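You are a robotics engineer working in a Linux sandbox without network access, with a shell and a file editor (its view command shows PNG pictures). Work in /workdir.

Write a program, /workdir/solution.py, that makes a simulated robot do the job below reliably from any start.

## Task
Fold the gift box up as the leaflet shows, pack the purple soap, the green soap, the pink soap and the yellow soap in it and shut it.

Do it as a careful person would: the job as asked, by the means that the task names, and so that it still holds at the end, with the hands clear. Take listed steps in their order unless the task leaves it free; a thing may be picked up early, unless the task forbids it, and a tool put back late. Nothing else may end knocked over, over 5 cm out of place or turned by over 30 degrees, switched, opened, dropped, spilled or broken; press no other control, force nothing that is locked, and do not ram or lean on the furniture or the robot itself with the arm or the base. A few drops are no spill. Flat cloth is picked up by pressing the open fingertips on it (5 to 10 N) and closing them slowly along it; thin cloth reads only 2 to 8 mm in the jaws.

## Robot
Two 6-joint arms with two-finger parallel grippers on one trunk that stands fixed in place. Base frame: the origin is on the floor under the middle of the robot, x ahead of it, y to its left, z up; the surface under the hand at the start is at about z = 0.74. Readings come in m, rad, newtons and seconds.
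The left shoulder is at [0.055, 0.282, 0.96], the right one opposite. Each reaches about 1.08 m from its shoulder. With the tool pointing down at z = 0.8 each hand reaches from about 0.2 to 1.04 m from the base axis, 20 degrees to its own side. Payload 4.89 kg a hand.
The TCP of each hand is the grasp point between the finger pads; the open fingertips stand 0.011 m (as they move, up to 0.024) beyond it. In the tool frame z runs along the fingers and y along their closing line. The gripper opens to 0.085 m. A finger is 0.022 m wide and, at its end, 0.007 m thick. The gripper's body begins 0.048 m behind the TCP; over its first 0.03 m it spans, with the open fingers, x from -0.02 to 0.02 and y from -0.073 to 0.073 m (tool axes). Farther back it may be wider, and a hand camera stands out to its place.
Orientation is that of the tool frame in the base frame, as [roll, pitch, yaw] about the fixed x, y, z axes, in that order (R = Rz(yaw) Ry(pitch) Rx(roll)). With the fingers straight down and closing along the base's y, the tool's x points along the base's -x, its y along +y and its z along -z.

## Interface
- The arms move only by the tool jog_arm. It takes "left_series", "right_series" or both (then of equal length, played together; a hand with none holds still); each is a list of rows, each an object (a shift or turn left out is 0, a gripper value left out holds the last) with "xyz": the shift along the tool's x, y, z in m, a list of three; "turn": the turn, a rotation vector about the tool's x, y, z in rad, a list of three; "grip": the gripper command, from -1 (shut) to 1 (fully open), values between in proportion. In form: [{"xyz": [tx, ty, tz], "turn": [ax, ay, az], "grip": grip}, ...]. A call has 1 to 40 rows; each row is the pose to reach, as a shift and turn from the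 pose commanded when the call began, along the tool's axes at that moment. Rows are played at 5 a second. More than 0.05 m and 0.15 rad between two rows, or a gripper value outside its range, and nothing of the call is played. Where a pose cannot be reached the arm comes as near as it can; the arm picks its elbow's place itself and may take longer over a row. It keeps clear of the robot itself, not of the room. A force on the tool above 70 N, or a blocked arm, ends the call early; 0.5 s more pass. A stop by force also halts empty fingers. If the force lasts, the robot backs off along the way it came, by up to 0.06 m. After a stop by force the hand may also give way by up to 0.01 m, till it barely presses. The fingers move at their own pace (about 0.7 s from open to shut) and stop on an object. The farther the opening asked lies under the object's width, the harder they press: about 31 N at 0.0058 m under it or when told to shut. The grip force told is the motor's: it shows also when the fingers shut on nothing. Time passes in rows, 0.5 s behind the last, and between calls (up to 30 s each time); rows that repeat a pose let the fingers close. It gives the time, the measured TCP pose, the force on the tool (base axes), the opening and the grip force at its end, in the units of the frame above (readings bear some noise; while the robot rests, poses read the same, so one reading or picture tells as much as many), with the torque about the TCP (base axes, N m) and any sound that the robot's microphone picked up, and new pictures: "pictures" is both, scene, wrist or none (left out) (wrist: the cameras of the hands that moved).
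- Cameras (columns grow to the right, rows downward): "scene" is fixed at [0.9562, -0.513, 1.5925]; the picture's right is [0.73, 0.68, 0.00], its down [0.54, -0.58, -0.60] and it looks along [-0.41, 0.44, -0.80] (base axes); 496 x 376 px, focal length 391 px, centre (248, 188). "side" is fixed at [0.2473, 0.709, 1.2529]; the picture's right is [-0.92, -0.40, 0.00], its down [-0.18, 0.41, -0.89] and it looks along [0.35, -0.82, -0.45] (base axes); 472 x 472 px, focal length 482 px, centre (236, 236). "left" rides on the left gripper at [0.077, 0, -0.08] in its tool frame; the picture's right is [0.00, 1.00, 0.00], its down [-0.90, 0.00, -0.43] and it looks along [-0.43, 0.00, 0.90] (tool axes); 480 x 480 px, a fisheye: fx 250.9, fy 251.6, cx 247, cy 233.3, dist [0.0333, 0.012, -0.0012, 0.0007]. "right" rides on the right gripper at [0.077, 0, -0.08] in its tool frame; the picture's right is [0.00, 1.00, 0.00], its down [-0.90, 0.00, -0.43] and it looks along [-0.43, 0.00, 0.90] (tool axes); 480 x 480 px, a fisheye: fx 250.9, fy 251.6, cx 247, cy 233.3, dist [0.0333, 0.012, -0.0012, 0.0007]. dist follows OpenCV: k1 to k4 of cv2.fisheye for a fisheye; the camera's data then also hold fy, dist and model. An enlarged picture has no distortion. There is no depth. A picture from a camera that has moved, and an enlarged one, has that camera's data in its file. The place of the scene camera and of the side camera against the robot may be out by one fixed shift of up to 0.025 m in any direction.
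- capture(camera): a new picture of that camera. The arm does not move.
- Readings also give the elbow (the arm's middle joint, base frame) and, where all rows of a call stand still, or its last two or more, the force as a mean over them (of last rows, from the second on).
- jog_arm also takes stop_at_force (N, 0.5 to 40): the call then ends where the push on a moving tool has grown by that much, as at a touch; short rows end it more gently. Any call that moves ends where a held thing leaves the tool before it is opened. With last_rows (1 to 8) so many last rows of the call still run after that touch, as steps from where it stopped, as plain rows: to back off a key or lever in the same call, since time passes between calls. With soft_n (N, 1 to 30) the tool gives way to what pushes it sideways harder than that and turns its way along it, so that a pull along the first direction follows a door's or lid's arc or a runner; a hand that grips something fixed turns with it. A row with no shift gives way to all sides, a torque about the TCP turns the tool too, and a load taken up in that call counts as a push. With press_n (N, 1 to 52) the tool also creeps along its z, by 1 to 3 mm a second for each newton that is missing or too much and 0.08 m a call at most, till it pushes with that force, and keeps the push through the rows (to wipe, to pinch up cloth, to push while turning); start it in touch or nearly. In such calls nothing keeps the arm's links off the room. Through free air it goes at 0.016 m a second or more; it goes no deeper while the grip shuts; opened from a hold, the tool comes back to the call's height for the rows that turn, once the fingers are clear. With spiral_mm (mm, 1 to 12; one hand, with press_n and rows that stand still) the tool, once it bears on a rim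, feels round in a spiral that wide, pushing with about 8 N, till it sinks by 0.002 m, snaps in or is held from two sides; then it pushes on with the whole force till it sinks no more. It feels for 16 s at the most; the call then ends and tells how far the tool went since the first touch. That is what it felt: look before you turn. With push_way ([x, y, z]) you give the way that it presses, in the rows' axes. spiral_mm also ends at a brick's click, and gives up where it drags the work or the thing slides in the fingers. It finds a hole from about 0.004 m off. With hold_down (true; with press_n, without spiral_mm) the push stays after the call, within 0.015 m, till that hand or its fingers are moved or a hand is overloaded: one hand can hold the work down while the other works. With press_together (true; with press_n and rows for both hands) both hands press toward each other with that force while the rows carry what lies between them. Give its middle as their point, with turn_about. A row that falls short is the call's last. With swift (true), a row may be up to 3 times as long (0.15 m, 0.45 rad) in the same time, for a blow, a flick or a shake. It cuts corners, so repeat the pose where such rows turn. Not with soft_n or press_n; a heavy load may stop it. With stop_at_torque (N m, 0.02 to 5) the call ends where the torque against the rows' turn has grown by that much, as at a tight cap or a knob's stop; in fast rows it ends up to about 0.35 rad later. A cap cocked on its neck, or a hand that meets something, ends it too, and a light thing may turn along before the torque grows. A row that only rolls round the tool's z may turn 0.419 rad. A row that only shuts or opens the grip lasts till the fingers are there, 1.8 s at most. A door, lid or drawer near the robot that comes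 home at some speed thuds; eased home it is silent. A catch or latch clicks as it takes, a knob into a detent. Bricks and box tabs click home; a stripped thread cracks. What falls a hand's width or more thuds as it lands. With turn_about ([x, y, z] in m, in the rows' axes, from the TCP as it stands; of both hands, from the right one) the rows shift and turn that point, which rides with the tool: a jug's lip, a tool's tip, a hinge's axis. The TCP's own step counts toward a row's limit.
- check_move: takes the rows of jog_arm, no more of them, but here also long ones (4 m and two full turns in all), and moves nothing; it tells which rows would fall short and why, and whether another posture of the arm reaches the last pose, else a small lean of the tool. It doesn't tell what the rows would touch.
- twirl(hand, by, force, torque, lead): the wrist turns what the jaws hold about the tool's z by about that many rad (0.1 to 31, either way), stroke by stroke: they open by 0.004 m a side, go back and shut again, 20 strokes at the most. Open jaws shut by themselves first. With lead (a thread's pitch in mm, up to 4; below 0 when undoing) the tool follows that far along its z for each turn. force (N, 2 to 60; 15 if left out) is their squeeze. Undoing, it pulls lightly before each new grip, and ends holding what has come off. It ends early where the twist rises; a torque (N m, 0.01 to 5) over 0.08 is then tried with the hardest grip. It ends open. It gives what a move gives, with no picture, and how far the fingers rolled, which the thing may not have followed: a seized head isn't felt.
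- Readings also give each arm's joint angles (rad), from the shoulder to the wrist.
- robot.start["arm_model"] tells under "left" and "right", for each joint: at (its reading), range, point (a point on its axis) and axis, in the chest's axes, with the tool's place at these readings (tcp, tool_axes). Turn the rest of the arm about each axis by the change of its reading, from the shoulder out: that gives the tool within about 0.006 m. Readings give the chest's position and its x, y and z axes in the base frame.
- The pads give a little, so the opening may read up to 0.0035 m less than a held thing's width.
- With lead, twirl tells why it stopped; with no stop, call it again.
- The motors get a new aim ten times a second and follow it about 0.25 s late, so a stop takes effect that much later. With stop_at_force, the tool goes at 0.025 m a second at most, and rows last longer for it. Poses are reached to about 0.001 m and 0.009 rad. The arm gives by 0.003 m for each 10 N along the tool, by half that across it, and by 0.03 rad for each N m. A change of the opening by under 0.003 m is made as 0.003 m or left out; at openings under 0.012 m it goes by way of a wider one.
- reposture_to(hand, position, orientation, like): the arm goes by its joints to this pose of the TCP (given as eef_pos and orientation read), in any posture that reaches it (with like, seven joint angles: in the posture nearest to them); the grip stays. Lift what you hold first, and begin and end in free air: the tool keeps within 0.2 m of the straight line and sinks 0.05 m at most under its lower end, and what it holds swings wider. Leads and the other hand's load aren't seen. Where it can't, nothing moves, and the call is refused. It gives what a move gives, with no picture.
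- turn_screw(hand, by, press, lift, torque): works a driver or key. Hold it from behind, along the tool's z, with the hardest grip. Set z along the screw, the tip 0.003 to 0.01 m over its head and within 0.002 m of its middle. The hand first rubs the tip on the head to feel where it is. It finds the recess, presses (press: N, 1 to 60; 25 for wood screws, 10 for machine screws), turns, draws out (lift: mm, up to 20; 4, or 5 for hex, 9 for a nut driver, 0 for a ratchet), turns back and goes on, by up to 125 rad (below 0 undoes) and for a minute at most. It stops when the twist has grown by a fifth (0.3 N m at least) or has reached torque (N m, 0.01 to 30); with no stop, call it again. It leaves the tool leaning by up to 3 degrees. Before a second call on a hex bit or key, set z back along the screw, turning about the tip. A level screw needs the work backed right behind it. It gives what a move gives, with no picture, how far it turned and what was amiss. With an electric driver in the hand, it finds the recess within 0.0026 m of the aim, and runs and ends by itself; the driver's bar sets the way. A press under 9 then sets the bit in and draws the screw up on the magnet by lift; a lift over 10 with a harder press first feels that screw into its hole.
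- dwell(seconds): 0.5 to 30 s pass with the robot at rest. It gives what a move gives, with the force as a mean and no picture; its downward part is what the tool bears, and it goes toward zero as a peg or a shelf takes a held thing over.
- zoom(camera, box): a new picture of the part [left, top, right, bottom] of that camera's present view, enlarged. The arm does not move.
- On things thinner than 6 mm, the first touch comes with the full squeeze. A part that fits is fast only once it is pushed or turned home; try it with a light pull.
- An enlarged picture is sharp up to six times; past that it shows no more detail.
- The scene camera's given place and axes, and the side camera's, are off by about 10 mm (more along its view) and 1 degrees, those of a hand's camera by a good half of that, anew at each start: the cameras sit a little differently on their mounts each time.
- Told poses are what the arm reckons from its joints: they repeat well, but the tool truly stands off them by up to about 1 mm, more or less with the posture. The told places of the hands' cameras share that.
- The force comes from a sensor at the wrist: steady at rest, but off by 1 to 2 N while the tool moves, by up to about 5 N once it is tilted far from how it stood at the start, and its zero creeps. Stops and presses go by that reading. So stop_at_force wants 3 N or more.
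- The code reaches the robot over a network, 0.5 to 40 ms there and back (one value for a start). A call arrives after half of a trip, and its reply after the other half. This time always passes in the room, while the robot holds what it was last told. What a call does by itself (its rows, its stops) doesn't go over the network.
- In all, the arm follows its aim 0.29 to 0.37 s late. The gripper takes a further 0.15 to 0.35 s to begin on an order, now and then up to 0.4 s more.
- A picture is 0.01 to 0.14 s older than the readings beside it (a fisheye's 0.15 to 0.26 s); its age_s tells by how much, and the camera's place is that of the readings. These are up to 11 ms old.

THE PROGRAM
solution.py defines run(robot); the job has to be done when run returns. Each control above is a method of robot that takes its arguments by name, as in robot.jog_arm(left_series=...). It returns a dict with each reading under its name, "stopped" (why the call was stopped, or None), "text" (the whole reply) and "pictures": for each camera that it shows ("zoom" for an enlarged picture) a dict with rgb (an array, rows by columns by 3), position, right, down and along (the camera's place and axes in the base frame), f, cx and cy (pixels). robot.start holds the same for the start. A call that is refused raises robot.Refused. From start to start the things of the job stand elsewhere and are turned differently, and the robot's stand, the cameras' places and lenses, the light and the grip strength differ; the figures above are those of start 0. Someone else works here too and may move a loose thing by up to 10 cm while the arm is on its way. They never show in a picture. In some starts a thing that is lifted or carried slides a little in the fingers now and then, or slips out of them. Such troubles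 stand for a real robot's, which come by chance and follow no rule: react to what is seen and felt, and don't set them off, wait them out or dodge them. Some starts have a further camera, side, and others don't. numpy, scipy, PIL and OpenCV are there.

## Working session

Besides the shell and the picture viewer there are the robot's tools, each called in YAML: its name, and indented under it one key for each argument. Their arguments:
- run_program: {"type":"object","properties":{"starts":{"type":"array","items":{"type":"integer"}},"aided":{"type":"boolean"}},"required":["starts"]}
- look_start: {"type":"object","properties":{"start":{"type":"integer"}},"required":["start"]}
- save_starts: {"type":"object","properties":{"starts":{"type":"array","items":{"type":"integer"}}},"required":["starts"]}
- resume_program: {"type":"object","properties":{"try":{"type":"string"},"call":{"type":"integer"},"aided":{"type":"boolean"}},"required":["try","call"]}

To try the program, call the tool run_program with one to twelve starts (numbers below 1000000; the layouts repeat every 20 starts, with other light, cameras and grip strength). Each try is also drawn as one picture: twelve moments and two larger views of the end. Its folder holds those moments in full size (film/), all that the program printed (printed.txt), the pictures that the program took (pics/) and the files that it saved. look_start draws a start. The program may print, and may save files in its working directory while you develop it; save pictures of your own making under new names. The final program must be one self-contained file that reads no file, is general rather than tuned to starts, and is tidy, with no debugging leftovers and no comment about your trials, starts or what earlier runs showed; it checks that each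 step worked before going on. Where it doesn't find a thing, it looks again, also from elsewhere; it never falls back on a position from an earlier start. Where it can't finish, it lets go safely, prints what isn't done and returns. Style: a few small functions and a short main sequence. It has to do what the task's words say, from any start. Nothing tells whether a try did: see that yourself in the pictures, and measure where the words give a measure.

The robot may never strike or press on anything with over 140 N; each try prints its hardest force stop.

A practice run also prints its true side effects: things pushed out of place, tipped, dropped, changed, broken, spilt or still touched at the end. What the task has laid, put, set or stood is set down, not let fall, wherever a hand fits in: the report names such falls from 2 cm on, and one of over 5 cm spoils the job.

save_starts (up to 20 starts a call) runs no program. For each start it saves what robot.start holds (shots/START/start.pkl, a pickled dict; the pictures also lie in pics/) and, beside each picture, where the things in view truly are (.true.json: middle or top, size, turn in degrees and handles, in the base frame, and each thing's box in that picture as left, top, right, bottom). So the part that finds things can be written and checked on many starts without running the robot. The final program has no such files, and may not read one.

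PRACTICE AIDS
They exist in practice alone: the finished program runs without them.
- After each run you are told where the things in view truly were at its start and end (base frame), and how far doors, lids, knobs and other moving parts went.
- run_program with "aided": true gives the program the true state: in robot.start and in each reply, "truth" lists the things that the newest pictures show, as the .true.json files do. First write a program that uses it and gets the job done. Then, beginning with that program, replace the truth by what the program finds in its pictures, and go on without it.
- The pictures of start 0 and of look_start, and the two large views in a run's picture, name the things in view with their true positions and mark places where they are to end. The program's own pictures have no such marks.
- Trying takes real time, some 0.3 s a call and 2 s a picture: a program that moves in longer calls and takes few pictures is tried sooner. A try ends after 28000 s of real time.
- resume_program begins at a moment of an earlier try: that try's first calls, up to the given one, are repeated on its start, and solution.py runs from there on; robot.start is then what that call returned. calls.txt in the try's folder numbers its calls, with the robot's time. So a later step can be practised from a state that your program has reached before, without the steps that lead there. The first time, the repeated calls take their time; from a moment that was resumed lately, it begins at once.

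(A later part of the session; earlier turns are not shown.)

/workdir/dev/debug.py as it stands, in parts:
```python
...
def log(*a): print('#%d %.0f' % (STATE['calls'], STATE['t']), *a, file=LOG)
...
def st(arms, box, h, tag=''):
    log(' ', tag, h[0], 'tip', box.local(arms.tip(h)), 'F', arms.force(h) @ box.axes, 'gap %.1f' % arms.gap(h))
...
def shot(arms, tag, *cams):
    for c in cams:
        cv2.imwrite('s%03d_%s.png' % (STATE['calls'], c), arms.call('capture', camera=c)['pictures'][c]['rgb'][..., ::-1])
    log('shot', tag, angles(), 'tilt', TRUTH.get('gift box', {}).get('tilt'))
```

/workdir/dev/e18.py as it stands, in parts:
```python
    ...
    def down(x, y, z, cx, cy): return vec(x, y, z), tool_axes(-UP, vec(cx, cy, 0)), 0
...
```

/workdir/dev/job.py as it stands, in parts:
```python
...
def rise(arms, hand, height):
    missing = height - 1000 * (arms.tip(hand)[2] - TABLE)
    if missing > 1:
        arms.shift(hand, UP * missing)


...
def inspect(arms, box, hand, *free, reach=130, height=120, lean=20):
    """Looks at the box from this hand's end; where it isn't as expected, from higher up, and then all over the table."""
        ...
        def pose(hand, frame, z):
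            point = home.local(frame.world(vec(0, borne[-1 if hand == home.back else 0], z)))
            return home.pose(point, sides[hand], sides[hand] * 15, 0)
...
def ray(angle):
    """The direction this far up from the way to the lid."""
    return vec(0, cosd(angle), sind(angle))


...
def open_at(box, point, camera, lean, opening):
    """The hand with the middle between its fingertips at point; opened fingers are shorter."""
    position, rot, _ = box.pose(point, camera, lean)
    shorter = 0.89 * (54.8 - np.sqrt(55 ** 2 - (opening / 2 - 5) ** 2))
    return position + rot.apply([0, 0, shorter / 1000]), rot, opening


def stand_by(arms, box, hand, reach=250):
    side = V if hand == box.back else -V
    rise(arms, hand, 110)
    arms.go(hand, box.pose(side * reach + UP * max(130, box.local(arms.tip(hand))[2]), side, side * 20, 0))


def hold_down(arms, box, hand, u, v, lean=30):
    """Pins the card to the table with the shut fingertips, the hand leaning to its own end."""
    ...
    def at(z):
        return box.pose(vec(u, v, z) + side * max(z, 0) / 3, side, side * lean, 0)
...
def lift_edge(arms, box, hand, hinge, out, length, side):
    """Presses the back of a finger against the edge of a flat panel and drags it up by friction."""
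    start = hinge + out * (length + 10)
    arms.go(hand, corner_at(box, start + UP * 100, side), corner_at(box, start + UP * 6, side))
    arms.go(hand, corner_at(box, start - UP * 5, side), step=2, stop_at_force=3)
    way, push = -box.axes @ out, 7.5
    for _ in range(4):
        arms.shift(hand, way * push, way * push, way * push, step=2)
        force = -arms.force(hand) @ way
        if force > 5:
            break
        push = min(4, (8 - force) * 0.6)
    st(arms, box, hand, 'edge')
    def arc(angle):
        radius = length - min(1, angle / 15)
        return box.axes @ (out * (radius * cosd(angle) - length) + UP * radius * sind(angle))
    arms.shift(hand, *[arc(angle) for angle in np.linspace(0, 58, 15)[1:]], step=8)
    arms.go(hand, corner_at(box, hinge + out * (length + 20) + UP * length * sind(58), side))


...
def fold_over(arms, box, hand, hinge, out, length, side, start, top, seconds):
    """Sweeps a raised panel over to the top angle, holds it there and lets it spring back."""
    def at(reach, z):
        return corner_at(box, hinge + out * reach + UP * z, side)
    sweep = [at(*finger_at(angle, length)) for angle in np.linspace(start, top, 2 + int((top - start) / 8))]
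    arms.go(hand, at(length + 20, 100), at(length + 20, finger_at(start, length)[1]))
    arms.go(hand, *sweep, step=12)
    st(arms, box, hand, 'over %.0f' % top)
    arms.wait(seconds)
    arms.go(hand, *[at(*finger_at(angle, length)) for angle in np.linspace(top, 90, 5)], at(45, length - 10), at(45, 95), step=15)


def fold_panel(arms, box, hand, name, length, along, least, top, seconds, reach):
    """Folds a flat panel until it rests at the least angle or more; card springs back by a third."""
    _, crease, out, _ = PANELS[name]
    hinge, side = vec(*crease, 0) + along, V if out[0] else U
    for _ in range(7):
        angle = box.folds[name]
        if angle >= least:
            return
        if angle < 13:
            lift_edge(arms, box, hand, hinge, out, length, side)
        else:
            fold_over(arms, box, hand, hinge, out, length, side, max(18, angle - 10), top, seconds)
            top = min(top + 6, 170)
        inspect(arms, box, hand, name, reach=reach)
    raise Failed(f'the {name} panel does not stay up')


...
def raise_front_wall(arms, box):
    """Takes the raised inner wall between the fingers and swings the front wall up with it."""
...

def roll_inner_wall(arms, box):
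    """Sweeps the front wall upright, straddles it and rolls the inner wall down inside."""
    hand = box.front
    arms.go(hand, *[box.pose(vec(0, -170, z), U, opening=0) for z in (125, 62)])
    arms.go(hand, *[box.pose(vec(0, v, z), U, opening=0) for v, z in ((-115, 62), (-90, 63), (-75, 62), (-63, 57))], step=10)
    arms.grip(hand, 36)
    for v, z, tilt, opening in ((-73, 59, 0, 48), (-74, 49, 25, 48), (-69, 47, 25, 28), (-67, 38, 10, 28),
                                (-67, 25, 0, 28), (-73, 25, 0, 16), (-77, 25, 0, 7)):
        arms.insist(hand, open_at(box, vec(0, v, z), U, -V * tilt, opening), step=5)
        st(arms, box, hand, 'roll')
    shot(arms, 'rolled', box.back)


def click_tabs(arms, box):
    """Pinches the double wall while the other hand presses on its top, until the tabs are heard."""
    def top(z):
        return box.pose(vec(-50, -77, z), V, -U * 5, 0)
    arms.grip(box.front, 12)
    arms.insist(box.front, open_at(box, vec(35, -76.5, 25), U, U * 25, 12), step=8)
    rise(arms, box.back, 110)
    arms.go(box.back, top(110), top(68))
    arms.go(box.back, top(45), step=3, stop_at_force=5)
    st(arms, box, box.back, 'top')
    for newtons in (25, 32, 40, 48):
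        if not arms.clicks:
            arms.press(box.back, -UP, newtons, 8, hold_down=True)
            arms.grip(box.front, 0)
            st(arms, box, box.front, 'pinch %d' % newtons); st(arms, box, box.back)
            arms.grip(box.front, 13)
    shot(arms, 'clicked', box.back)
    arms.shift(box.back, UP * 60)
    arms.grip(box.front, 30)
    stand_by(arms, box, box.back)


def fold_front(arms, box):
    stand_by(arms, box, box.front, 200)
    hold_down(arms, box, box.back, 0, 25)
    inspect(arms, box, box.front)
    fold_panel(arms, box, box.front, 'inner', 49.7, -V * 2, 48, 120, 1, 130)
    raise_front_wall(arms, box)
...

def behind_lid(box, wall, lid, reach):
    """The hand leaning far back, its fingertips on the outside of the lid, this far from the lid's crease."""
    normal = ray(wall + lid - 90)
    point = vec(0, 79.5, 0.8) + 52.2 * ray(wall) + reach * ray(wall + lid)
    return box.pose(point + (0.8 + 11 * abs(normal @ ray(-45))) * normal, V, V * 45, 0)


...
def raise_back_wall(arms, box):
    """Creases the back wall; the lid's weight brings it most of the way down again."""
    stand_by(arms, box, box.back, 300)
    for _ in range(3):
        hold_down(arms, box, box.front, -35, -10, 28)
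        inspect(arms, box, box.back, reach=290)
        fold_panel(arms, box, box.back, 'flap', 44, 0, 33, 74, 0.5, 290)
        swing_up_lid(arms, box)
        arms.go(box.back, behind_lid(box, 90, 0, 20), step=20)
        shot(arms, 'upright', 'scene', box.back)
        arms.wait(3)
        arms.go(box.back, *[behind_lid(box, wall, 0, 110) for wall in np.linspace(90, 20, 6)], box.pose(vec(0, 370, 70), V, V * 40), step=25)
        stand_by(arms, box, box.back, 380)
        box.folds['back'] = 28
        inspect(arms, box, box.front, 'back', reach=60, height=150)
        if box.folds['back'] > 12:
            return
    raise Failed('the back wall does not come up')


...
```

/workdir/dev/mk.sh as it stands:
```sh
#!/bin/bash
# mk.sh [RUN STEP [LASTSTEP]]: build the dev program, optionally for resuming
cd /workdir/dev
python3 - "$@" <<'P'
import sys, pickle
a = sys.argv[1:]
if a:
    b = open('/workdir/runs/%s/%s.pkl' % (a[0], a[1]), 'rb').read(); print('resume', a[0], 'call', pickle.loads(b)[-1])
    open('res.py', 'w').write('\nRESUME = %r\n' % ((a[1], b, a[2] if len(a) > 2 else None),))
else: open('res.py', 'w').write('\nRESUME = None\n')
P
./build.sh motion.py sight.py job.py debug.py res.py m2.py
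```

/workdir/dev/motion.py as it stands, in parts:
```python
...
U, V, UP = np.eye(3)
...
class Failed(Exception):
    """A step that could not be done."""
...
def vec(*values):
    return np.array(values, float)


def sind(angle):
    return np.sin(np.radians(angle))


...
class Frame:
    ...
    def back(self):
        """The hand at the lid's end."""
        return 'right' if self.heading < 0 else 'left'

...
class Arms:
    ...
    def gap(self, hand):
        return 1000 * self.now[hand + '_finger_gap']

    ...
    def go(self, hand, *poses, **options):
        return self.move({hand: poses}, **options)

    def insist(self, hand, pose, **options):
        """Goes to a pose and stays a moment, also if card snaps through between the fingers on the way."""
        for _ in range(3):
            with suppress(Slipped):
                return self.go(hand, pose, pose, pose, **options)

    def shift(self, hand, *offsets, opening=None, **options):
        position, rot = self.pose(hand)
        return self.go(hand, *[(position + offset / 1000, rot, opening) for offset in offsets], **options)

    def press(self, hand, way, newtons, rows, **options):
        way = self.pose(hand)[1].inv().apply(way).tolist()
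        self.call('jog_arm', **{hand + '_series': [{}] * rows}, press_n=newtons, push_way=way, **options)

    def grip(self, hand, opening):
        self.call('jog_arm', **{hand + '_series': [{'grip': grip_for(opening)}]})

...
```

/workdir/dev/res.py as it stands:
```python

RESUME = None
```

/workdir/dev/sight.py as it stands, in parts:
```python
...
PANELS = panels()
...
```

```bash
cd /workdir; cat > dev/lg.sh <<'E'
#!/bin/bash
# lg.sh RUNPREFIX [FROMSTEP [TOSTEP]]: logs of a batch from a step on
cd /workdir; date
for d in runs/$1*; do echo "== $d"; grep '!!\|BAD\|NONE' <(sed "/===== ${2:-clear}/,\$d" $d/log.txt) | cut -c1-150; sed -n "/===== ${2:-clear}/,/===== ${3:-zzz}/p" $d/log.txt | grep -v " hold \| edge " | sed -E 's/  */ /g; s/gap //; s/ [LR][BF]E=(8[5-9]|9[0-2])\??//g; s/ [LR]S=(8[3-9]|90)\??//g; s/FW=(89|90)\?? IW=(89|90)\??//; s/ WT=(89|90|91)\??//' | cut -c1-170; done
E
for s in 0 1 13 16; do dev/lg.sh 037_start$s/ fold_front 2>/dev/null | grep -v ^Fri; done; for s in 0 1 13 16; do dev/lg.sh 037_start$s fold_front | head -0; done
```

```text
== runs/037_start0/calls.txt
== runs/037_start0/clear_work_place.pkl
== runs/037_start0/film
== runs/037_start0/film.png
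== runs/037_start0/fold_ears.pkl
== runs/037_start0/fold_front.pkl
== runs/037_start0/fold_sides.pkl
== runs/037_start0/log.txt
== runs/037_start0/pics
== runs/037_start0/printed.txt
== runs/037_start0/s223_scene.png
== runs/037_start0/s224_left.png
== runs/037_start0/s225_right.png
== runs/037_start0/solution.py
== runs/037_start0/square_up.pkl
== runs/037_start0/v00.pkl
== runs/037_start0/v01.pkl
== runs/037_start0/v02.pkl
== runs/037_start0/v03.pkl
== runs/037_start0/v04.pkl
== runs/037_start0/v05.pkl
== runs/037_start0/v06.pkl
== runs/037_start0/v07.pkl
== runs/037_start0/v08.pkl
== runs/037_start0/v09.pkl
== runs/037_start0/v10.pkl
== runs/037_start0/v11.pkl
== runs/037_start0/v12.pkl
== runs/037_start0/v13.pkl
== runs/037_start0/v14.pkl
== runs/037_start0/v15.pkl
== runs/037_start0/v16.pkl
== runs/037_start0/v17.pkl
== runs/037_start0/v18.pkl
== runs/037_start0/v19.pkl
== runs/037_start0/v20.pkl
== runs/037_start0/v21.pkl
== runs/037_start0/v22.pkl
== runs/037_start0/v23.pkl
== runs/037_start1/calls.txt
== runs/037_start1/clear_work_place.pkl
== runs/037_start1/film
== runs/037_start1/film.png
== runs/037_start1/fold_ears.pkl
== runs/037_start1/fold_front.pkl
== runs/037_start1/fold_sides.pkl
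== runs/037_start1/log.txt
== runs/037_start1/pics
== runs/037_start1/printed.txt
== runs/037_start1/s229_right.png
== runs/037_start1/s247_right.png
== runs/037_start1/s259_scene.png
== runs/037_start1/s260_left.png
== runs/037_start1/s261_right.png
== runs/037_start1/solution.py
== runs/037_start1/square_up.pkl
== runs/037_start1/v00.pkl
== runs/037_start1/v01.pkl
== runs/037_start1/v02.pkl
== runs/037_start1/v03.pkl
== runs/037_start1/v04.pkl
== runs/037_start1/v05.pkl
== runs/037_start1/v06.pkl
== runs/037_start1/v07.pkl
== runs/037_start1/v08.pkl
== runs/037_start1/v09.pkl
== runs/037_start1/v10.pkl
== runs/037_start1/v11.pkl
== runs/037_start1/v12.pkl
== runs/037_start1/v13.pkl
== runs/037_start1/v14.pkl
== runs/037_start1/v15.pkl
== runs/037_start1/v16.pkl
== runs/037_start1/v17.pkl
== runs/037_start1/v18.pkl
== runs/037_start1/v19.pkl
== runs/037_start1/v20.pkl
== runs/037_start1/v21.pkl
== runs/037_start1/v22.pkl
== runs/037_start1/v23.pkl
== runs/037_start1/v24.pkl
== runs/037_start1/v25.pkl
== runs/037_start13/calls.txt
== runs/037_start13/clear_work_place.pkl
== runs/037_start13/film
== runs/037_start13/film.png
== runs/037_start13/fold_ears.pkl
== runs/037_start13/fold_front.pkl
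== runs/037_start13/fold_sides.pkl
== runs/037_start13/log.txt
== runs/037_start13/pics
== runs/037_start13/printed.txt
== runs/037_start13/s231_left.png
== runs/037_start13/s249_left.png
== runs/037_start13/s258_scene.png
== runs/037_start13/s259_left.png
== runs/037_start13/s260_right.png
== runs/037_start13/solution.py
== runs/037_start13/square_up.pkl
== runs/037_start13/v00.pkl
== runs/037_start13/v01.pkl
== runs/037_start13/v02.pkl
== runs/037_start13/v03.pkl
== runs/037_start13/v04.pkl
== runs/037_start13/v05.pkl
== runs/037_start13/v06.pkl
== runs/037_start13/v07.pkl
== runs/037_start13/v08.pkl
== runs/037_start13/v09.pkl
== runs/037_start13/v10.pkl
== runs/037_start13/v11.pkl
== runs/037_start13/v12.pkl
== runs/037_start13/v13.pkl
== runs/037_start13/v14.pkl
== runs/037_start13/v15.pkl
== runs/037_start13/v16.pkl
== runs/037_start13/v17.pkl
== runs/037_start13/v18.pkl
== runs/037_start13/v19.pkl
== runs/037_start13/v20.pkl
== runs/037_start13/v21.pkl
== runs/037_start13/v22.pkl
== runs/037_start13/v23.pkl
== runs/037_start16/calls.txt
== runs/037_start16/clear_work_place.pkl
== runs/037_start16/film
== runs/037_start16/film.png
== runs/037_start16/fold_ears.pkl
== runs/037_start16/fold_front.pkl
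== runs/037_start16/fold_sides.pkl
== runs/037_start16/log.txt
== runs/037_start16/pics
== runs/037_start16/printed.txt
== runs/037_start16/s231_left.png
== runs/037_start16/s243_left.png
== runs/037_start16/s252_scene.png
== runs/037_start16/s253_left.png
== runs/037_start16/s254_right.png
== runs/037_start16/solution.py
== runs/037_start16/square_up.pkl
== runs/037_start16/v00.pkl
== runs/037_start16/v01.pkl
== runs/037_start16/v02.pkl
== runs/037_start16/v03.pkl
== runs/037_start16/v04.pkl
== runs/037_start16/v05.pkl
== runs/037_start16/v06.pkl
== runs/037_start16/v07.pkl
== runs/037_start16/v08.pkl
== runs/037_start16/v09.pkl
== runs/037_start16/v10.pkl
== runs/037_start16/v11.pkl
== runs/037_start16/v12.pkl
== runs/037_start16/v13.pkl
== runs/037_start16/v14.pkl
== runs/037_start16/v15.pkl
== runs/037_start16/v16.pkl
== runs/037_start16/v17.pkl
== runs/037_start16/v18.pkl
== runs/037_start16/v19.pkl
== runs/037_start16/v20.pkl
== runs/037_start16/v21.pkl
== runs/037_start16/v22.pkl
== runs/037_start16/v23.pkl
```

```bash
cd /workdir; cat > dev/lg.sh <<'E'
#!/bin/bash
# lg.sh RUN "STARTS" [FROMSTEP [TOSTEP]]: logs of a batch from a step on
cd /workdir
for s in $2; do d=runs/$1_start$s; echo "== $d"; grep '!!\|BAD\|NONE' <(sed "/===== ${3:-clear}/,\$d" $d/log.txt) | cut -c1-150; sed -n "/===== ${3:-clear}/,/===== ${4:-zzz}/p" $d/log.txt | grep -v " hold \| edge " | sed -E 's/  */ /g; s/gap //; s/\[ /[/g; s/ [LR][BF]E=(8[5-9]|9[0-2])\??//g; s/ [LR]S=(8[3-9]|90)\??//g; s/FW=(89|90)\?? IW=(89|90)\??//; s/ WT=(89|90|91)\??//' | cut -c1-170; done
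E
dev/lg.sh 037 "0 1 13 16" fold_front
```

```text
== runs/037_start0
#202 358 ===== fold_front
#209 369 v22 ok n173 m0.29 x43 (590 31 -90.0) err [0.2 -2.7] 0.0 |
#219 389 v23 ok n173 m0.28 x52 (591 31 -89.7) err [0.4 -2.6] 0.3 inner=18 | IW=17
#221 397 !! force left [-4.5 -7.6 35.2]
#221 397 over 120 l tip [-11.4 -129.3 46. ] F [4.5 7.6 35.2] 0.0
#222 398 !! force left [-4.5 -7.7 35.4]
#223 400 !! stopped in row 4 (left hand): the force on the tool passed its limit at 72 N (the readings are from after the stop); the commanded pose is now the measured on
#223 400 FAILED stopped in row 4 (left hand): the force on the tool passed its limit at 72 N (the readings are from after the stop); the commanded pose is now the measure
#226 400 shot failed IW=102 WT=4 tilt 0
== runs/037_start1
#186 320 ===== fold_front
#193 330 v20 ok n214 m0.25 x33 (493 31 -90.9) err [-0.7 0.6] 0.1 |
#202 347 v21 ok n187 m0.27 x45 (493 32 -90.7) err [-1.1 0.4] 0.3 inner=18 | IW=15 WT=2
#204 354 over 120 l tip [-10.5 -133.9 29.1] F [0.7 -2. 1.3] 0.0
#210 365 v22 ok n169 m0.33 x61 (493 32 -90.6) err [-1.4 0.2] 0.4 inner=61 | IW=52 WT=5
#212 371 pinch l tip [0.2 -146.5 28.3] F [0.9 -2.7 0.4] 2.0
#213 375 raised l tip [-0. -85.6 79.4] F [-0.6 -2. 1. ] 2.0
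#218 383 v23 ok n172 m0.30 x34 (494 32 -90.6) err [-0.6 -0.4] 0.4 front=34 inner=56 | FW=32 IW=53 WT=5
#222 393 roll l tip [0.3 -73.4 56.5] F [-0.9 -0.9 0.9] 47.9
#223 395 roll l tip [-0.6 -73.4 48.7] F [0.6 -2.6 5.9] 50.8
#224 397 roll l tip [-0.8 -66.8 47.2] F [1.4 1.1 7. ] 30.4
#225 398 roll l tip [-0.6 -67. 43. ] F [0.6 1.1 19.8] 30.4
#226 401 roll l tip [-0.3 -66.9 20.3] F [-3.1 3. 9.3] 35.2
#227 403 roll l tip [1.4 -72.7 21.2] F [-1. 6.2 0.5] 35.2
#228 404 !! stopped in row 3 (left hand): the held thing left the tool; the commanded pose is now the measured one
#229 405 roll l tip [0.3 -77.2 24.5] F [1.7 4.6 -1.6] 35.2
#230 405 shot rolled FW=90 IW=129 WT=44 tilt 0
#235 419 top r tip [-50. -77.1 45.2] F [0. -0.2 -0.4] 0.0
#236 420 !! stopped in row 5 (left hand): the held thing left the tool; the commanded pose is now the measured one
#237 426 pinch 25 l tip [34.6 -79.7 26.9] F [-0.6 -0. 1.7] 35.5
#237 426 r tip [-50.8 -76.7 32.8] F [0.1 0. -0.3] 0.0
#239 433 !! stopped in row 4 (left hand): the held thing left the tool; the commanded pose is now the measured one
#240 439 pinch 32 l tip [34.6 -79.6 27. ] F [-0.8 -0.2 2. ] 35.5
#240 439 r tip [-50.7 -76.5 20.9] F [0.2 -0.1 0.1] 0.0
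#242 446 !! stopped in row 4 (left hand): the held thing left the tool; the commanded pose is now the measured one
#243 451 pinch 40 l tip [34.6 -79.7 26.9] F [-1.1 -0.2 1.5] 35.5
#243 451 r tip [-51. -76.3 13.1] F [0.2 -0.5 -0.4] 0.0
#245 459 !! stopped in row 6 (left hand): the held thing left the tool; the commanded pose is now the measured one
#246 464 pinch 48 l tip [34.5 -79.7 26.9] F [-0.8 -0.5 1.2] 35.5
#246 464 r tip [-52.8 -78. 2.4] F [1.4 0.2 0.4] 0.0
#248 470 shot clicked FW=89 IW=109 WT=36 tilt 0
#250 472 !! stopped in row 1 (left hand): the held thing left the tool; the commanded pose is now the measured one
#256 481 v24 BAD n42 m1.31 x1116 (501 69 -95.1) err [-1.2 35. ] -10.0 front=0 | FW=52 IW=76 WT=26
#259 483 v25 ok n213 m0.33 x85 (500 102 -84.4) err [2.8 1.6] 0.7 front=51 | FW=52 IW=76 WT=26
#259 483 FAILED the tabs of the front wall did not click home
#262 483 shot failed FW=52 IW=76 WT=26 tilt 0
== runs/037_start13
#186 316 ===== fold_front
#193 326 v19 ok n200 m0.33 x25 (499 -32 90.3) err [-0.3 -0.8] 0.3 |
#203 345 v20 ok n204 m0.39 x31 (500 -32 90.2) err [0.2 -1.4] 0.2 inner=19 | IW=17
#205 352 over 120 r tip [-10.5 -134.2 29.2] F [-0.5 -1.8 0.6] 0.0
#210 361 v21 ok n166 m0.36 x24 (500 -33 90.1) err [-0.2 -1.6] 0.1 inner=58 | IW=52 WT=3
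#212 366 pinch r tip [0.5 -147.4 27.2] F [0.1 2.1 -1.4] 2.0
#213 371 raised r tip [0.1 -86.3 79.4] F [0.9 -4.7 3.1] 2.0
#218 378 v22 ok n163 m0.33 x36 (501 -34 90.2) err [0.2 -1.5] 0.2 front=33 inner=54 | FW=31 IW=52 WT=3
#222 388 roll r tip [-0.1 -72.7 57. ] F [-0.7 0.6 1.9] 48.5
#223 389 roll r tip [-0.4 -72.9 46.5] F [1.3 1.2 -0.6] 47.9
#224 391 roll r tip [0.3 -69.3 46.2] F [0.1 0.7 -0.7] 29.7
#225 392 !! stopped in row 4 (right hand): the held thing left the tool; the commanded pose is now the measured one
#226 394 roll r tip [-0.1 -66.7 38.2] F [-0.3 0.2 1.2] 28.4
#227 395 roll r tip [-0.1 -66.2 26.2] F [-0. 0.4 3.8] 28.4
#228 397 !! stopped in row 4 (right hand): the held thing left the tool; the commanded pose is now the measured one
#229 398 roll r tip [-0.3 -71.9 25.3] F [0.2 2. -1. ] 15.8
#230 400 !! stopped in row 4 (right hand): the held thing left the tool; the commanded pose is now the measured one
#231 402 roll r tip [0.3 -76.2 24.4] F [-1.3 3.3 -2.1] 7.3
#232 402 shot rolled FW=90 IW=126 WT=51 tilt 0
#237 411 top l tip [-49.8 -77.6 56.7] F [0.6 0.2 1. ] 0.0
#239 415 pinch 25 r tip [34.8 -79.2 25.5] F [0.3 -4.4 -0.3] 10.6
#239 415 l tip [-49.9 -76.6 53.8] F [6.1 7.8 25.4] 0.0
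#242 421 pinch 32 r tip [34.7 -79.8 25.6] F [1.7 -3.2 -0.6] 9.9
#242 421 l tip [-50.6 -77.8 53.7] F [4. 6.1 33.6] 0.0
#244 424 !! stopped in row 4 (left hand): the force on the tool passed its limit at 70 N (the readings are from after the stop); the commanded pose is now the measured on
#245 430 pinch 40 r tip [34.2 -79.6 25.5] F [0.7 -1.6 -0.5] 6.9
#245 430 l tip [-51.6 -78.5 54.7] F [0.3 2.4 3.6] 0.0
#247 433 !! force left [-9.8 4. 48.3]
#248 434 !! force left [-10.2 8.6 48.6]
#248 434 pinch 48 r tip [34.6 -78.9 26.1] F [0.7 -1.3 -0.5] 11.2
#248 434 l tip [-52. -80.1 53.5] F [10.2 8.6 48.6] 0.0
#249 436 !! force left [-9.7 3.7 47.8]
#250 436 !! force left [-9.7 3.7 47.8]
#250 436 shot clicked BW=-3 FW=89 IW=93 WT=79 tilt 3
#258 446 v23 ok n88 m0.62 x86 (497 -43 88.6) err [4. -2.3] -0.6 front=53 | FW=52 IW=72 WT=40
#258 446 FAILED the tabs of the front wall did not click home
#261 446 shot failed FW=52 IW=72 WT=40 tilt 0
== runs/037_start16
#185 318 ===== fold_front
#192 329 v19 ok n175 m0.29 x27 (644 -29 90.2) err [0.5 -0.9] 0.2 |
#202 347 v20 ok n136 m0.28 x24 (644 -29 89.9) err [0.7 -1.1] -0.1 inner=18 | IW=18
#204 354 over 120 r tip [-10.4 -133.9 28.5] F [-0. -1.8 -0.1] 0.0
#210 364 v21 ok n123 m0.28 x32 (645 -30 89.9) err [0.2 -1.6] -0.1 inner=58 | IW=53
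#212 370 pinch r tip [0.2 -146.9 27.7] F [-0.3 4. 0. ] 1.9
#213 374 raised r tip [0.2 -86.9 79.1] F [-1.2 -4. 3. ] 1.9
#218 381 v22 ok n99 m0.21 x56 (645 -30 89.9) err [1.3 -2.2] -0.1 front=32 inner=54 | FW=31 IW=53
#222 391 roll r tip [-0.5 -71.9 56.8] F [0.8 1.5 3.4] 48.4
#223 392 roll r tip [0.1 -73.4 46.3] F [1.8 2. 1.2] 48.0
#224 394 roll r tip [-0.2 -69.5 46.5] F [0.4 1. 2.3] 29.3
#225 395 !! stopped in row 4 (right hand): the held thing left the tool; the commanded pose is now the measured one
#226 396 roll r tip [-0.2 -66.4 38.6] F [0.7 3.2 1.7] 28.8
#227 398 roll r tip [-0.3 -67.7 24.9] F [-0.6 1.1 2.6] 28.3
#228 400 !! stopped in row 4 (right hand): the held thing left the tool; the commanded pose is now the measured one
#229 401 roll r tip [0.7 -71.9 24.2] F [0.4 3.8 0. ] 17.3
#230 402 !! stopped in row 4 (right hand): the held thing left the tool; the commanded pose is now the measured one
#231 404 roll r tip [1.2 -76.4 23.7] F [0. 5.3 -0.7] 7.9
#232 404 shot rolled FW=91 IW=127 WT=52 tilt 0
#237 414 top l tip [-49.7 -77. 56.7] F [-0. -0.4 0.3] 0.0
#239 418 pinch 25 r tip [31.8 -82. 27.1] F [-0.3 -5.5 -0.4] 10.0
#239 418 l tip [-50.3 -76. 53.9] F [7.4 6.5 25. ] 0.0
#242 423 pinch 32 r tip [32. -83.3 27.6] F [1. -3.9 0.6] 8.4
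#242 423 l tip [-50.9 -77.4 54. ] F [5. 4.6 32.6] 0.0
#243 426 !! heard: click, click
#244 426 shot clicked BW=-2  tilt 1
#252 437 v23 ok n137 m0.33 x523 (644 -39 89.7) err [1.6 -2.1] 0.5 front=54 | 
#252 437 FAILED the tabs of the front wall did not click home
#255 437 shot failed  tilt 0
```

```bash
cd /workdir; python3 - <<'P'
import cv2, numpy as np
fs=['037_start0/s224_left.png','037_start1/s229_right.png','037_start1/s247_right.png','037_start13/s231_left.png','037_start13/s249_left.png','037_start16/s231_left.png']
im=[cv2.imread('runs/'+f) for f in fs]
cv2.imwrite('dev/t.png',np.vstack([np.hstack(im[:3]),np.hstack(im[3:])]))
P
```

```text
(no output)
```

View /workdir/dev/t.png

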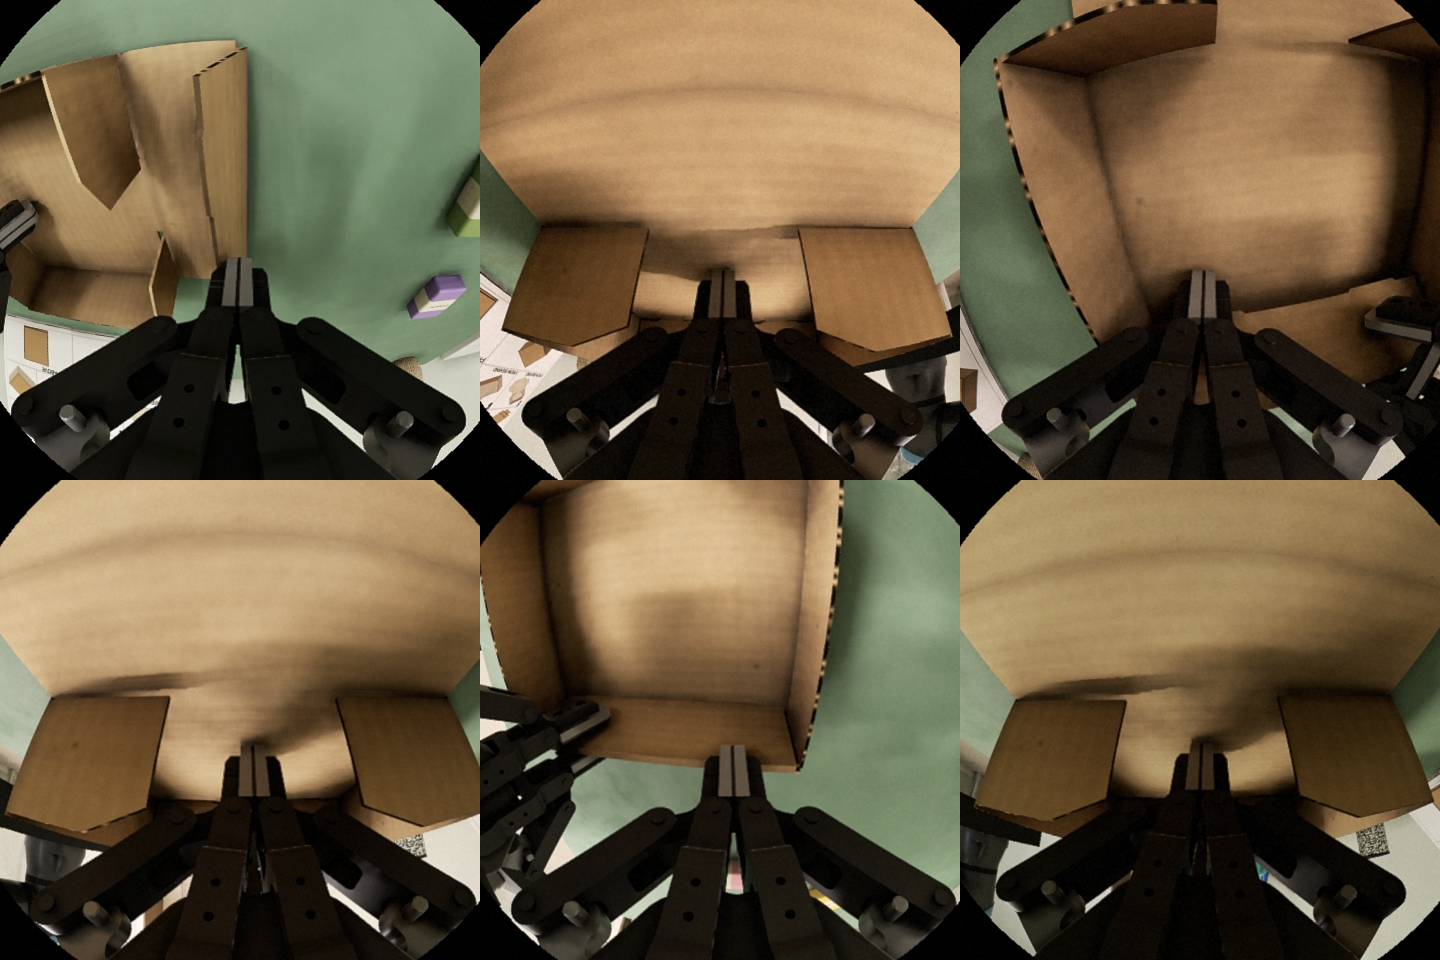

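```bash
cd /workdir; for r in 024 025; do echo == $r; cat runs/${r}_start14/log.txt 2>/dev/null | cut -c1-200 | tail -48; done; cat dev/e12.py | head -60
```

```text
== 024
   v00 begin FW=90 IW=125 LBE=93 LFE=90 LS=88 RBE=93 RFE=90 RS=88 WT=50 | [0.634, -0.003, 0.741] -175.0 t0
#2 374.7 aside l tip [ 35.2 -74.4  23.3] F [-1.4 -0.7  1.6] gap 12.3
   v01 above FW=90 IW=124 LBE=93 LFE=90 LS=88 RBE=93 RFE=90 RS=88 WT=45 | [0.634, -0.004, 0.741] -175.0 t0
#8 379.9 touch r tip [-50.2 -77.8  57.7] F [-0.1 -0.2  1. ] gap 0.0
#9 381.8 press 10 r tip [-50.1 -77.8  56.8] F [1.8 0.7 9.7] gap 0.0
   v02  FW=90 IW=121 LBE=93 LFE=90 LS=88 RBE=93 RFE=90 RS=88 WT=49 | [0.634, -0.004, 0.741] -175.0 t0
#11 383.7 press 20 r tip [-50.4 -77.1  54.7] F [ 4.4  3.  18.2] gap 0.0
   v03  FW=89 IW=89 LBE=93 LFE=90 LS=89 RBE=93 RFE=90 RS=89 WT=82 | [0.634, -0.004, 0.741] -175.0 t0
#13 385.6 press 30 r tip [-50.4 -77.1  54.5] F [ 8.   4.1 31.6] gap 0.0
   v04  FW=89 IW=89 LBE=93 LFE=90 LS=89 RBE=93 RFE=90 RS=89 WT=82 | [0.634, -0.004, 0.741] -175.0 t0
#15 387.0 shut l tip [ 35.1 -74.9  22.7] F [-0.1 -4.4  0.6] gap 6.5
#15 387.0 shut r tip [-50.5 -76.5  55. ] F [ 7.   5.7 30.7] gap 0.0
   v05  FW=90 IW=106 LBE=93 LFE=90 LS=89 RBE=93 RFE=90 RS=89 WT=74 | [0.635, -0.005, 0.741] -174.0 t0
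43.7
   v06 top free FW=90 IW=106 LBE=93 LFE=90 LS=89 RBE=93 RFE=90 RS=89 WT=74 | [0.635, -0.007, 0.741] -175.0 t0
   v07 open FW=88 IW=92 LBE=93 LFE=90 LS=88 RBE=93 RFE=90 RS=88 WT=56 | [0.633, 0.002, 0.741] -175.0 t0
== 025
   v00 begin FW=90 IW=106 LBE=93 LFE=90 LS=89 RBE=93 RFE=90 RS=89 WT=74 | [0.635, -0.005, 0.741] -174.0 t0
#1 387.0 begin r tip [-51.1 -77.6  55. ] F [ 7.1  5.6 30.7] gap 0.0
      !! #2 heard: click, click
#2 389.1 loose l tip [ 34.4 -77.8  22.7] F [0.1 0.7 0.7] gap 13.1
#2 389.1 loose r tip [-51.4 -79.8  54. ] F [ 5.3  0.9 29.3] gap 0.0
   v01 loose BW=-2 FW=90 IW=89 LBE=93 LFE=90 LS=89 RBE=93 RFE=90 RS=89 WT=90 | [0.636, -0.005, 0.744] -174.0 t2
#4 390.7 shut l tip [ 34.7 -77.9  23.2] F [ 0.6 -2.6  1.9] gap 6.5
#4 390.7 shut r tip [-51.7 -78.2  54.1] F [ 5.5  4.5 29.1] gap 0.0
   v02 shut BW=-1 FW=90 IW=90 LBE=93 LFE=90 LS=89 RBE=93 RFE=90 RS=89 WT=90 | [0.636, -0.005, 0.742] -174.0 t0
#6 392.6 press 45 r tip [-51.8 -78.3  53.9] F [ 9.3  6.7 44.8] gap 0.0
   v03  BW=-1 FW=90 IW=90 LBE=93 LFE=90 LS=89 RBE=93 RFE=90 RS=89 WT=90 | [0.636, -0.005, 0.742] -174.0 t1
#8 394.4 loose l tip [ 34.5 -77.5  22.9] F [-0.3 -0.6  0.6] gap 13.1
#8 394.4 loose r tip [-52.  -81.   53.6] F [ 6.   0.3 43.8] gap 0.0
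   v04 loose BW=-3 FW=90 IW=87 LBE=93 LFE=90 LS=90 RBE=93 RFE=90 RS=90 WT=94 | [0.636, -0.004, 0.745] -174.0 t3
   v05 top free FW=90 IW=86 LBE=93 LFE=90 LS=90 RBE=93 RFE=90 RS=90 WT=93 | [0.636, -0.004, 0.741] -174.0 t0
   v06 open FW=90 IW=86 LBE=93 LFE=90 LS=90 RBE=93 RFE=90 RS=90 WT=93 | [0.636, -0.004, 0.741] -174.0 t0

def run(robot):
    arms = Arms(robot); take(robot.start)
    front, back = 'left', 'right'
    shot(arms, 'begin', back); box = true_box()
    st(arms, box, back, 'begin')
    arms.grip(front, 13); st(arms, box, front, 'loose'); st(arms, box, back, 'loose'); shot(arms, 'loose', back)
    arms.grip(front, 0); st(arms, box, front, 'shut'); st(arms, box, back, 'shut'); shot(arms, 'shut', back)
    arms.press(back, -UP, 45, 6, hold_down=True); st(arms, box, back, 'press 45'); shot(arms, '', back)
    arms.grip(front, 13); st(arms, box, front, 'loose'); st(arms, box, back, 'loose'); shot(arms, 'loose', back)
    arms.shift(back, UP * 40); shot(arms, 'top free', back)
    arms.grip(front, 30); shot(arms, 'open', back)
```

```bash
cd /workdir; dev/lg.sh 037 "3" raise_back | tail -32; dev/lg.sh 037 "2" pack | tail -28; cd dev; cat t4.py; python3 t4.py 037_start16 23:0
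```

```text
#264 462 over 74 r tip [-10.3 309.7 27.2] F [-1. 2.4 0.3] 0.0
#270 472 v27 ok n157 m0.36 x18 (602 31 -90.2) err [-1.3 0.1] -0.2 flap=42 |  flap=41
#272 481 upright r tip [0.5 88.3 153.7] F [1.9 -0.1 -1.3] 0.0
#275 482 shot upright BW=85  lid=12 flap=41 tilt 0
#283 496 v28 ok n215 m0.33 x69 (601 32 -89.7) err [-0.3 -0.6] 0.3 back=37 | BW=33?  lid=12? flap=41
#283 496 ===== fold_lid_panels
#289 504 v29 ok n147 m0.37 x3 (602 30 -90.0) err [-1.3 -7.8] -0.2 tilt 27 | BW=27  flap=41
#298 518 v30 ok n164 m0.27 x3 (603 30 -89.7) err [-0.7 -7.6] -0.1 tilt 27 (wing,1)=23 | BW=27  flap=41 RLW=25
#300 525 over 163 r tip [60.1 217.7 14.4] F [-0.3 0.2 2.2] 0.0
#306 542 v31 ok n141 m0.37 x15 (602 30 -89.6) err [-0.3 -7.6] -0.0 tilt 27 (wing,1)=98 | BW=27  flap=41 RLW=96
#315 556 v32 ok n161 m0.24 x4 (603 30 -89.7) err [-0.9 -7.8] -0.1 tilt 27 (wing,-1)=24 | BW=27  LLW=25 flap=41 RLW=96
#317 564 over 163 r tip [-59.8 217.8 15.6] F [0.1 0.2 2.2] 0.0
#323 581 v33 ok n136 m0.44 x3 (603 29 -89.7) err [-0.9 -7.3] -0.1 tilt 27 (wing,-1)=98 | BW=27  LLW=95 flap=41 RLW=96
#325 588 over 104 r tip [-10.9 289.7 27.1] F [-1.6 1.9 0.6] 0.0
#330 596 v34 ok n118 m0.47 x8 (603 29 -89.8) err [-1.1 -7.2] -0.2 tilt 27 flap=54 | BW=27  LLW=95 flap=52 RLW=96
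#335 602 v35 BAD n65 m0.62 x9034 (599 17 -88.5) err [3.6 5.1] 1.1 tilt 27 back=3 | BW=27?  LLW=95? flap=52 RLW=96?
#338 604 v36 BAD n104 m0.62 x2606 (599 13 -88.8) err [3.5 8.6] 0.8 tilt 27 back=2 | BW=27?  LLW=95 flap=52 RLW=96
#338 604 v37 ok n135 m0.44 x408 (599 -12 -89.0) err [3.2 33.9] 0.5 tilt 27 back=2 | BW=27?  LLW=95 flap=52 RLW=96
#338 604 ===== pack
#344 615 v38 purple NONE r4.9
#347 618 packed purple [64.7 -403. 0. ] BW=28  LLW=95? flap=52? RLW=96?
#352 623 v39 purple (520 389) w20 r4.4 err [-14.3 11.4] 0 z10 tilt 0
#358 630 v40 purple NONE r6.1
#361 633 packed purple [68.7 -399.1 0. ] BW=27  LLW=95? flap=52? RLW=96?
#366 637 v41 purple NONE r6.4
#369 640 packed purple [64.7 -399. 0. ] BW=27  LLW=95? flap=52? RLW=96?
#374 644 v42 purple NONE r6.4
#377 647 packed purple [64.7 -399. 0. ] BW=27  LLW=95? flap=52? RLW=96?
#382 651 v43 purple NONE r6.4
#385 654 packed purple [68.7 -399.1 0. ] BW=27  LLW=95? flap=52? RLW=96?
#385 654 FAILED the purple soap is not in the box
#388 654 shot failed BW=27  LLW=95? flap=52? RLW=96? tilt 9
#320 589 ===== pack
#326 599 v33 purple (842 422) w42 r0.6 err [-2.5 -0.7] 0 z10 tilt 0
#329 602 v34 purple (844 420) w42 r0.6 err [-1.4 -2.6] 0 z10 tilt 0
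#341 624 v35 purple (661 61) w42 r1.0 err [-0.3 -0. ] -0 z12 tilt 0
#341 624 packed purple [31.2 -30.6 0. ] BW=29  LLW=96? lid=5? flap=52? RLW=97?
#346 633 v36 green (911 335) w42 r0.3 err [-2.2 -1.4] 1 z10 tilt 0
#349 636 v37 green (911 335) w42 r0.3 err [-2.1 -1. ] 0 z10 tilt 0
#360 654 v38 green (723 64) w42 r1.0 err [-0.5 -0.7] 0 z12 tilt 0
#360 654 packed green [-30.7 -31.9 0. ] BW=29  LLW=96? lid=5? flap=52? RLW=97?
#366 664 v39 pink (794 -395) w42 r0.6 err [-3.1 0.7] 0 z10 tilt 0
#369 666 v40 pink (795 -395) w42 r0.6 err [-2.1 1.4] -0 z10 tilt 0
#380 686 v41 pink (663 -4) w42 r0.3 err [0. 0.4] 1 z12 tilt 0
#380 686 packed pink [31.1 34. 0. ] BW=29  LLW=96? lid=5? flap=52? RLW=97
#386 697 v42 yellow (684 -389) w42 r0.5 err [-2.1 0.8] -1 z10 tilt 0
#397 716 v43 yellow (725 0) w42 r0.7 err [-0.3 1.4] 1 z12 tilt 0
#397 716 packed yellow [-30.8 32.1 0. ] BW=29  LLW=96 lid=5? flap=52? RLW=97?
#397 716 ===== shut
#402 724 v44 ok n185 m0.48 x196 (693 31 -88.1) err [1.4 1.5] 0.1 back=33 | BW=29?  LLW=96? lid=5? flap=52 RLW=97?
#405 733 upright r tip [0.9 87.3 152.3] F [0.1 2. -0.3] 0.0
#406 736 swung r tip [-0.5 -6.4 103.6] F [0.5 1.9 0.8] 0.0
#407 736 shot swung BW=90  LLW=96 lid=56 flap=52 RLW=96 tilt 0
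#410 744 backstop r tip [0.5 90.5 36. ] F [0.4 1.4 -0.2] 0.0
#411 744 shot backstop BW=85  LLW=96? lid=68 flap=74 RLW=96? tilt 0
#412 748 tucked l tip [0.2 -80. 56.2] F [-0.3 -3.2 1.1] 0.0
#413 748 shot tucked BW=87  LLW=96? lid=83 flap=101 RLW=96? tilt 0
#415 754 top l tip [0.2 -55.1 56.9] F [-0. -0.6 0.8] 0.0
#423 779 v45 ok n159 m0.38 x710 (693 32 -87.8) err [1.5 1. ] 0.2 lid=154 | BW=88?  LLW=96 lid=92 flap=88 RLW=96
#424 779 shot end BW=88?  LLW=96 lid=92 flap=88 RLW=96 tilt 0
from off import *
globals().update(load_parts('motion', 'sight'))
np.set_printoptions(suppress=True, precision=2, linewidth=200)
def load(run, n):
    d = pickle.load(open('/workdir/runs/%s/v%02d.pkl' % (run, n), 'rb'))
    d['views'] = [View(p, m, t) for p, m, t in zip(d['pics'], d['mounts'], d['tables'])]
    if 'after' in d:
        d['box'] = Box(*d['after'][1]); d['box'].folds.update(d['after'][0])
    return d
def overlay(view, box, gain=8, scale=1.5):
    im = cv2.resize(view.picture['rgb'][..., ::-1], None, fx=scale, fy=scale, interpolation=cv2.INTER_CUBIC)
    o = box.outlines(); found, normals, pixels = find_edges(view, o, 5)
    P = view.project(np.vstack(o))
    f = lambda p: tuple(np.int32(((p + 0.5) * scale - 0.5) * 16).tolist())
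    for p in P[::1]:
        if np.abs(p).max() < 1000: cv2.circle(im, f(p), 8, (255, 0, 0), -1, shift=4)
    for p, q in zip(P[found], pixels): cv2.line(im, f(p), f(p + (q - p) * gain), (0, 0, 255), 1, shift=4)
    return im
if __name__ == '__main__':
    ims = []
    for a in sys.argv[2:]:
        n, k = map(int, a.split(':')); d = load(sys.argv[1], n)
        ims.append(overlay(d['views'][k], d['box'])[:520] if 'box' in d else cv2.resize(d['pics'][0]['rgb'][..., ::-1], None, fx=1.5, fy=1.5)[:520])
    ims += [ims[0] * 0] * (len(ims) % 2)
    cv2.imwrite('t.png', np.vstack([np.hstack(ims[i:i + 2]) for i in range(0, len(ims), 2)]))
```

View /workdir/dev/t.png

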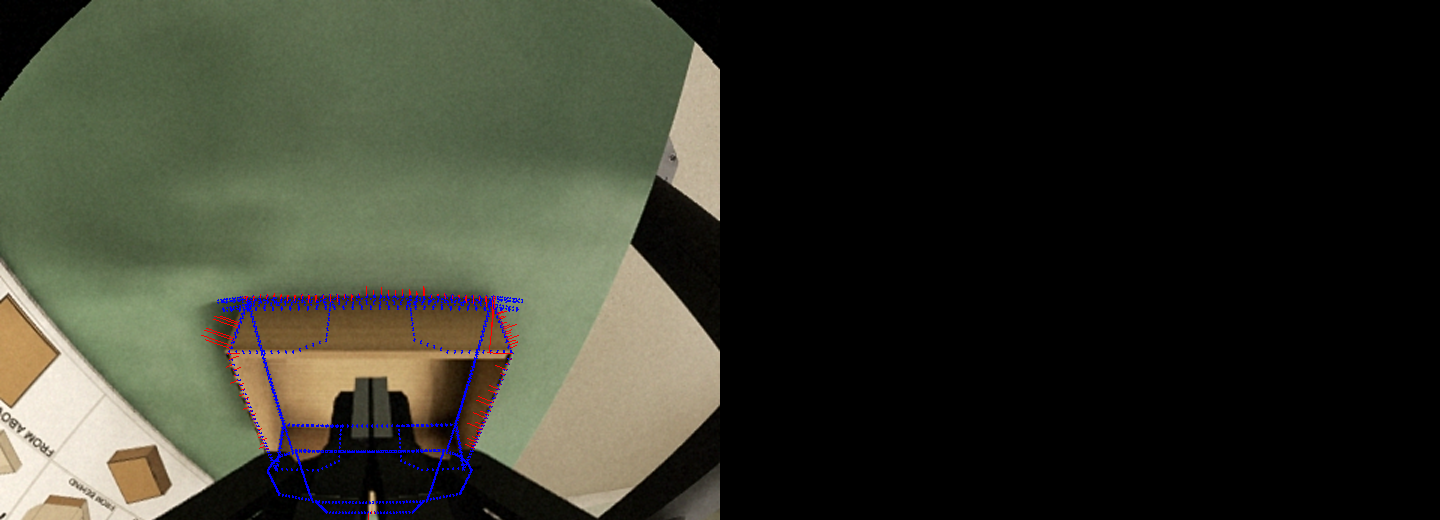

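```bash
cd /workdir
python3 - <<'P'
j=open('dev/job.py').read()
j=j.replace('''    """Sweeps a raised panel over to the top angle, holds it there and lets it spring back."""''','''    """Sweeps a raised panel over to the top angle, holds it there and lets it spring back; false if its edge caught."""''')
j=j.replace('''    arms.go(hand, *sweep, step=12)
''','''    if arms.go(hand, *sweep, step=12, stop_at_force=16):
        st(arms, box, hand, 'CAUGHT')
        arms.shift(hand, box.axes @ (out * 10 + UP * 10), box.axes @ (out * 30 + UP * 60))
        return False
''')
j=j.replace('''at(45, length - 10), at(45, 95), step=15)
''','''at(45, length - 10), at(45, 95), step=15)
    return True
''')
j=j.replace('''        else:
            fold_over(arms, box, hand, hinge, out, length, side, max(18, angle - 10), top, seconds)
            top = min''','''        elif fold_over(arms, box, hand, hinge, out, length, side, max(18, angle - 10), top, seconds):
            top = min''')
j=j.replace("np.linspace(0, 58, 15)[1:]], step=8)","np.linspace(0, 64, 16)[1:]], step=8)").replace("UP * length * sind(58), side))","UP * length * sind(64), side))")
a=j.index('def roll_inner_wall'); b=j.index('def behind_lid')
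j=j[:a]+'''def roll_inner_wall(arms, box):
    """One finger sweeps the front wall upright and backs it while the other rolls the inner wall down inside."""
    def astride(v, z, tilt, opening):
        return open_at(box, vec(0, v, z) + ray(tilt) * opening / 2, U, -V * tilt, opening)
    arms.go(box.front, astride(-195, 120, 38, 40), astride(-195, 38, 38, 40))
    for stage in ((-100, 38, 38, 40), (-81, 35, 38, 40), (-81, 33, 27, 35), (-81, 31, 14, 26), (-81, 29, 5, 17), (-82, 25, 0, 12)):
        if arms.insist(box.front, astride(*stage), step=8, stop_at_force=15):
            st(arms, box, box.front, 'BLOCKED')
            return False
        st(arms, box, box.front, 'roll'); shot(arms, '', box.front)
    return True


def click_tabs(arms, box):
    """Pinches the double wall while the other hand presses on its top; rocking the pinch lets the tabs slide down."""
    def pinch(lean, opening):
        return open_at(box, vec(35, -77, 25), U, U * lean, opening)
    def top(z):
        return box.pose(vec(-50, -77, z), V, -U * 5, 0)
    arms.insist(box.front, pinch(25, 12), step=8)
    rise(arms, box.back, 110)
    arms.go(box.back, top(110), top(68))
    for newtons in (26, 30, 34, 38):
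        arms.grip(box.front, 0)
        st(arms, box, box.front, 'pinch'); shot(arms, '', box.back)
        if arms.gap(box.front) > 10 or not arms.go(box.back, top(48), step=3, stop_at_force=5):
            break
        st(arms, box, box.back, 'top')
        arms.press(box.back, -UP, newtons, 8, hold_down=True)
        st(arms, box, box.back, 'press %d' % newtons); shot(arms, '', box.back)
        for lean, opening in ((36, 0), (20, 0), (25, 13)):
            if not arms.clicks:
                arms.insist(box.front, pinch(lean, opening))
                st(arms, box, box.front, 'rock'); shot(arms, '', box.back)
        arms.go(box.back, top(64))
        if arms.clicks:
            break
    stand_by(arms, box, box.back)


def fold_front(arms, box):
    stand_by(arms, box, box.front, 200)
    hold_down(arms, box, box.back, 0, 25)
    inspect(arms, box, box.front)
    fold_panel(arms, box, box.front, 'inner', 49.7, -V * 2, 48, 120, 1, 130)
    raise_front_wall(arms, box)
    box.folds['front'] = 34
    inspect(arms, box, box.front, 'front', 'inner', reach=150, height=135)
    for _ in range(4):
        if roll_inner_wall(arms, box):
            click_tabs(arms, box)
        arms.grip(box.front, 35)
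        box.folds.update(dict.fromkeys(('front', 'top', 'inner'), 90) if arms.clicks else dict(front=52, top=35, inner=72))
        inspect(arms, box, box.front, 'front', reach=-20, height=130, lean=0)
        if arms.clicks and box.folds['front'] > 80:
            box.folds.update({name: 90 for name in PANELS if name == 'front' or name[0] in ('side', 'ear')})
            return
        stand_by(arms, box, box.front, 200)
        hold_down(arms, box, box.back, 0, 25)
        inspect(arms, box, box.front, 'front', reach=150, height=135)
    raise Failed('the tabs of the front wall do not click home')


'''+j[b:]
j=j.replace('''    stand_by(arms, box, box.back, 380)
    box.folds['back'] = 25
''','''    stand_by(arms, box, box.back, 380)
    hold_down(arms, box, box.front, 0, 30, 20)
    box.folds['back'] = 28
''')
open('dev/job.py','w').write(j)
P
dev/mk.sh 037_start13 fold_front fold_front
```

```text
resume 037_start13 call 186
```

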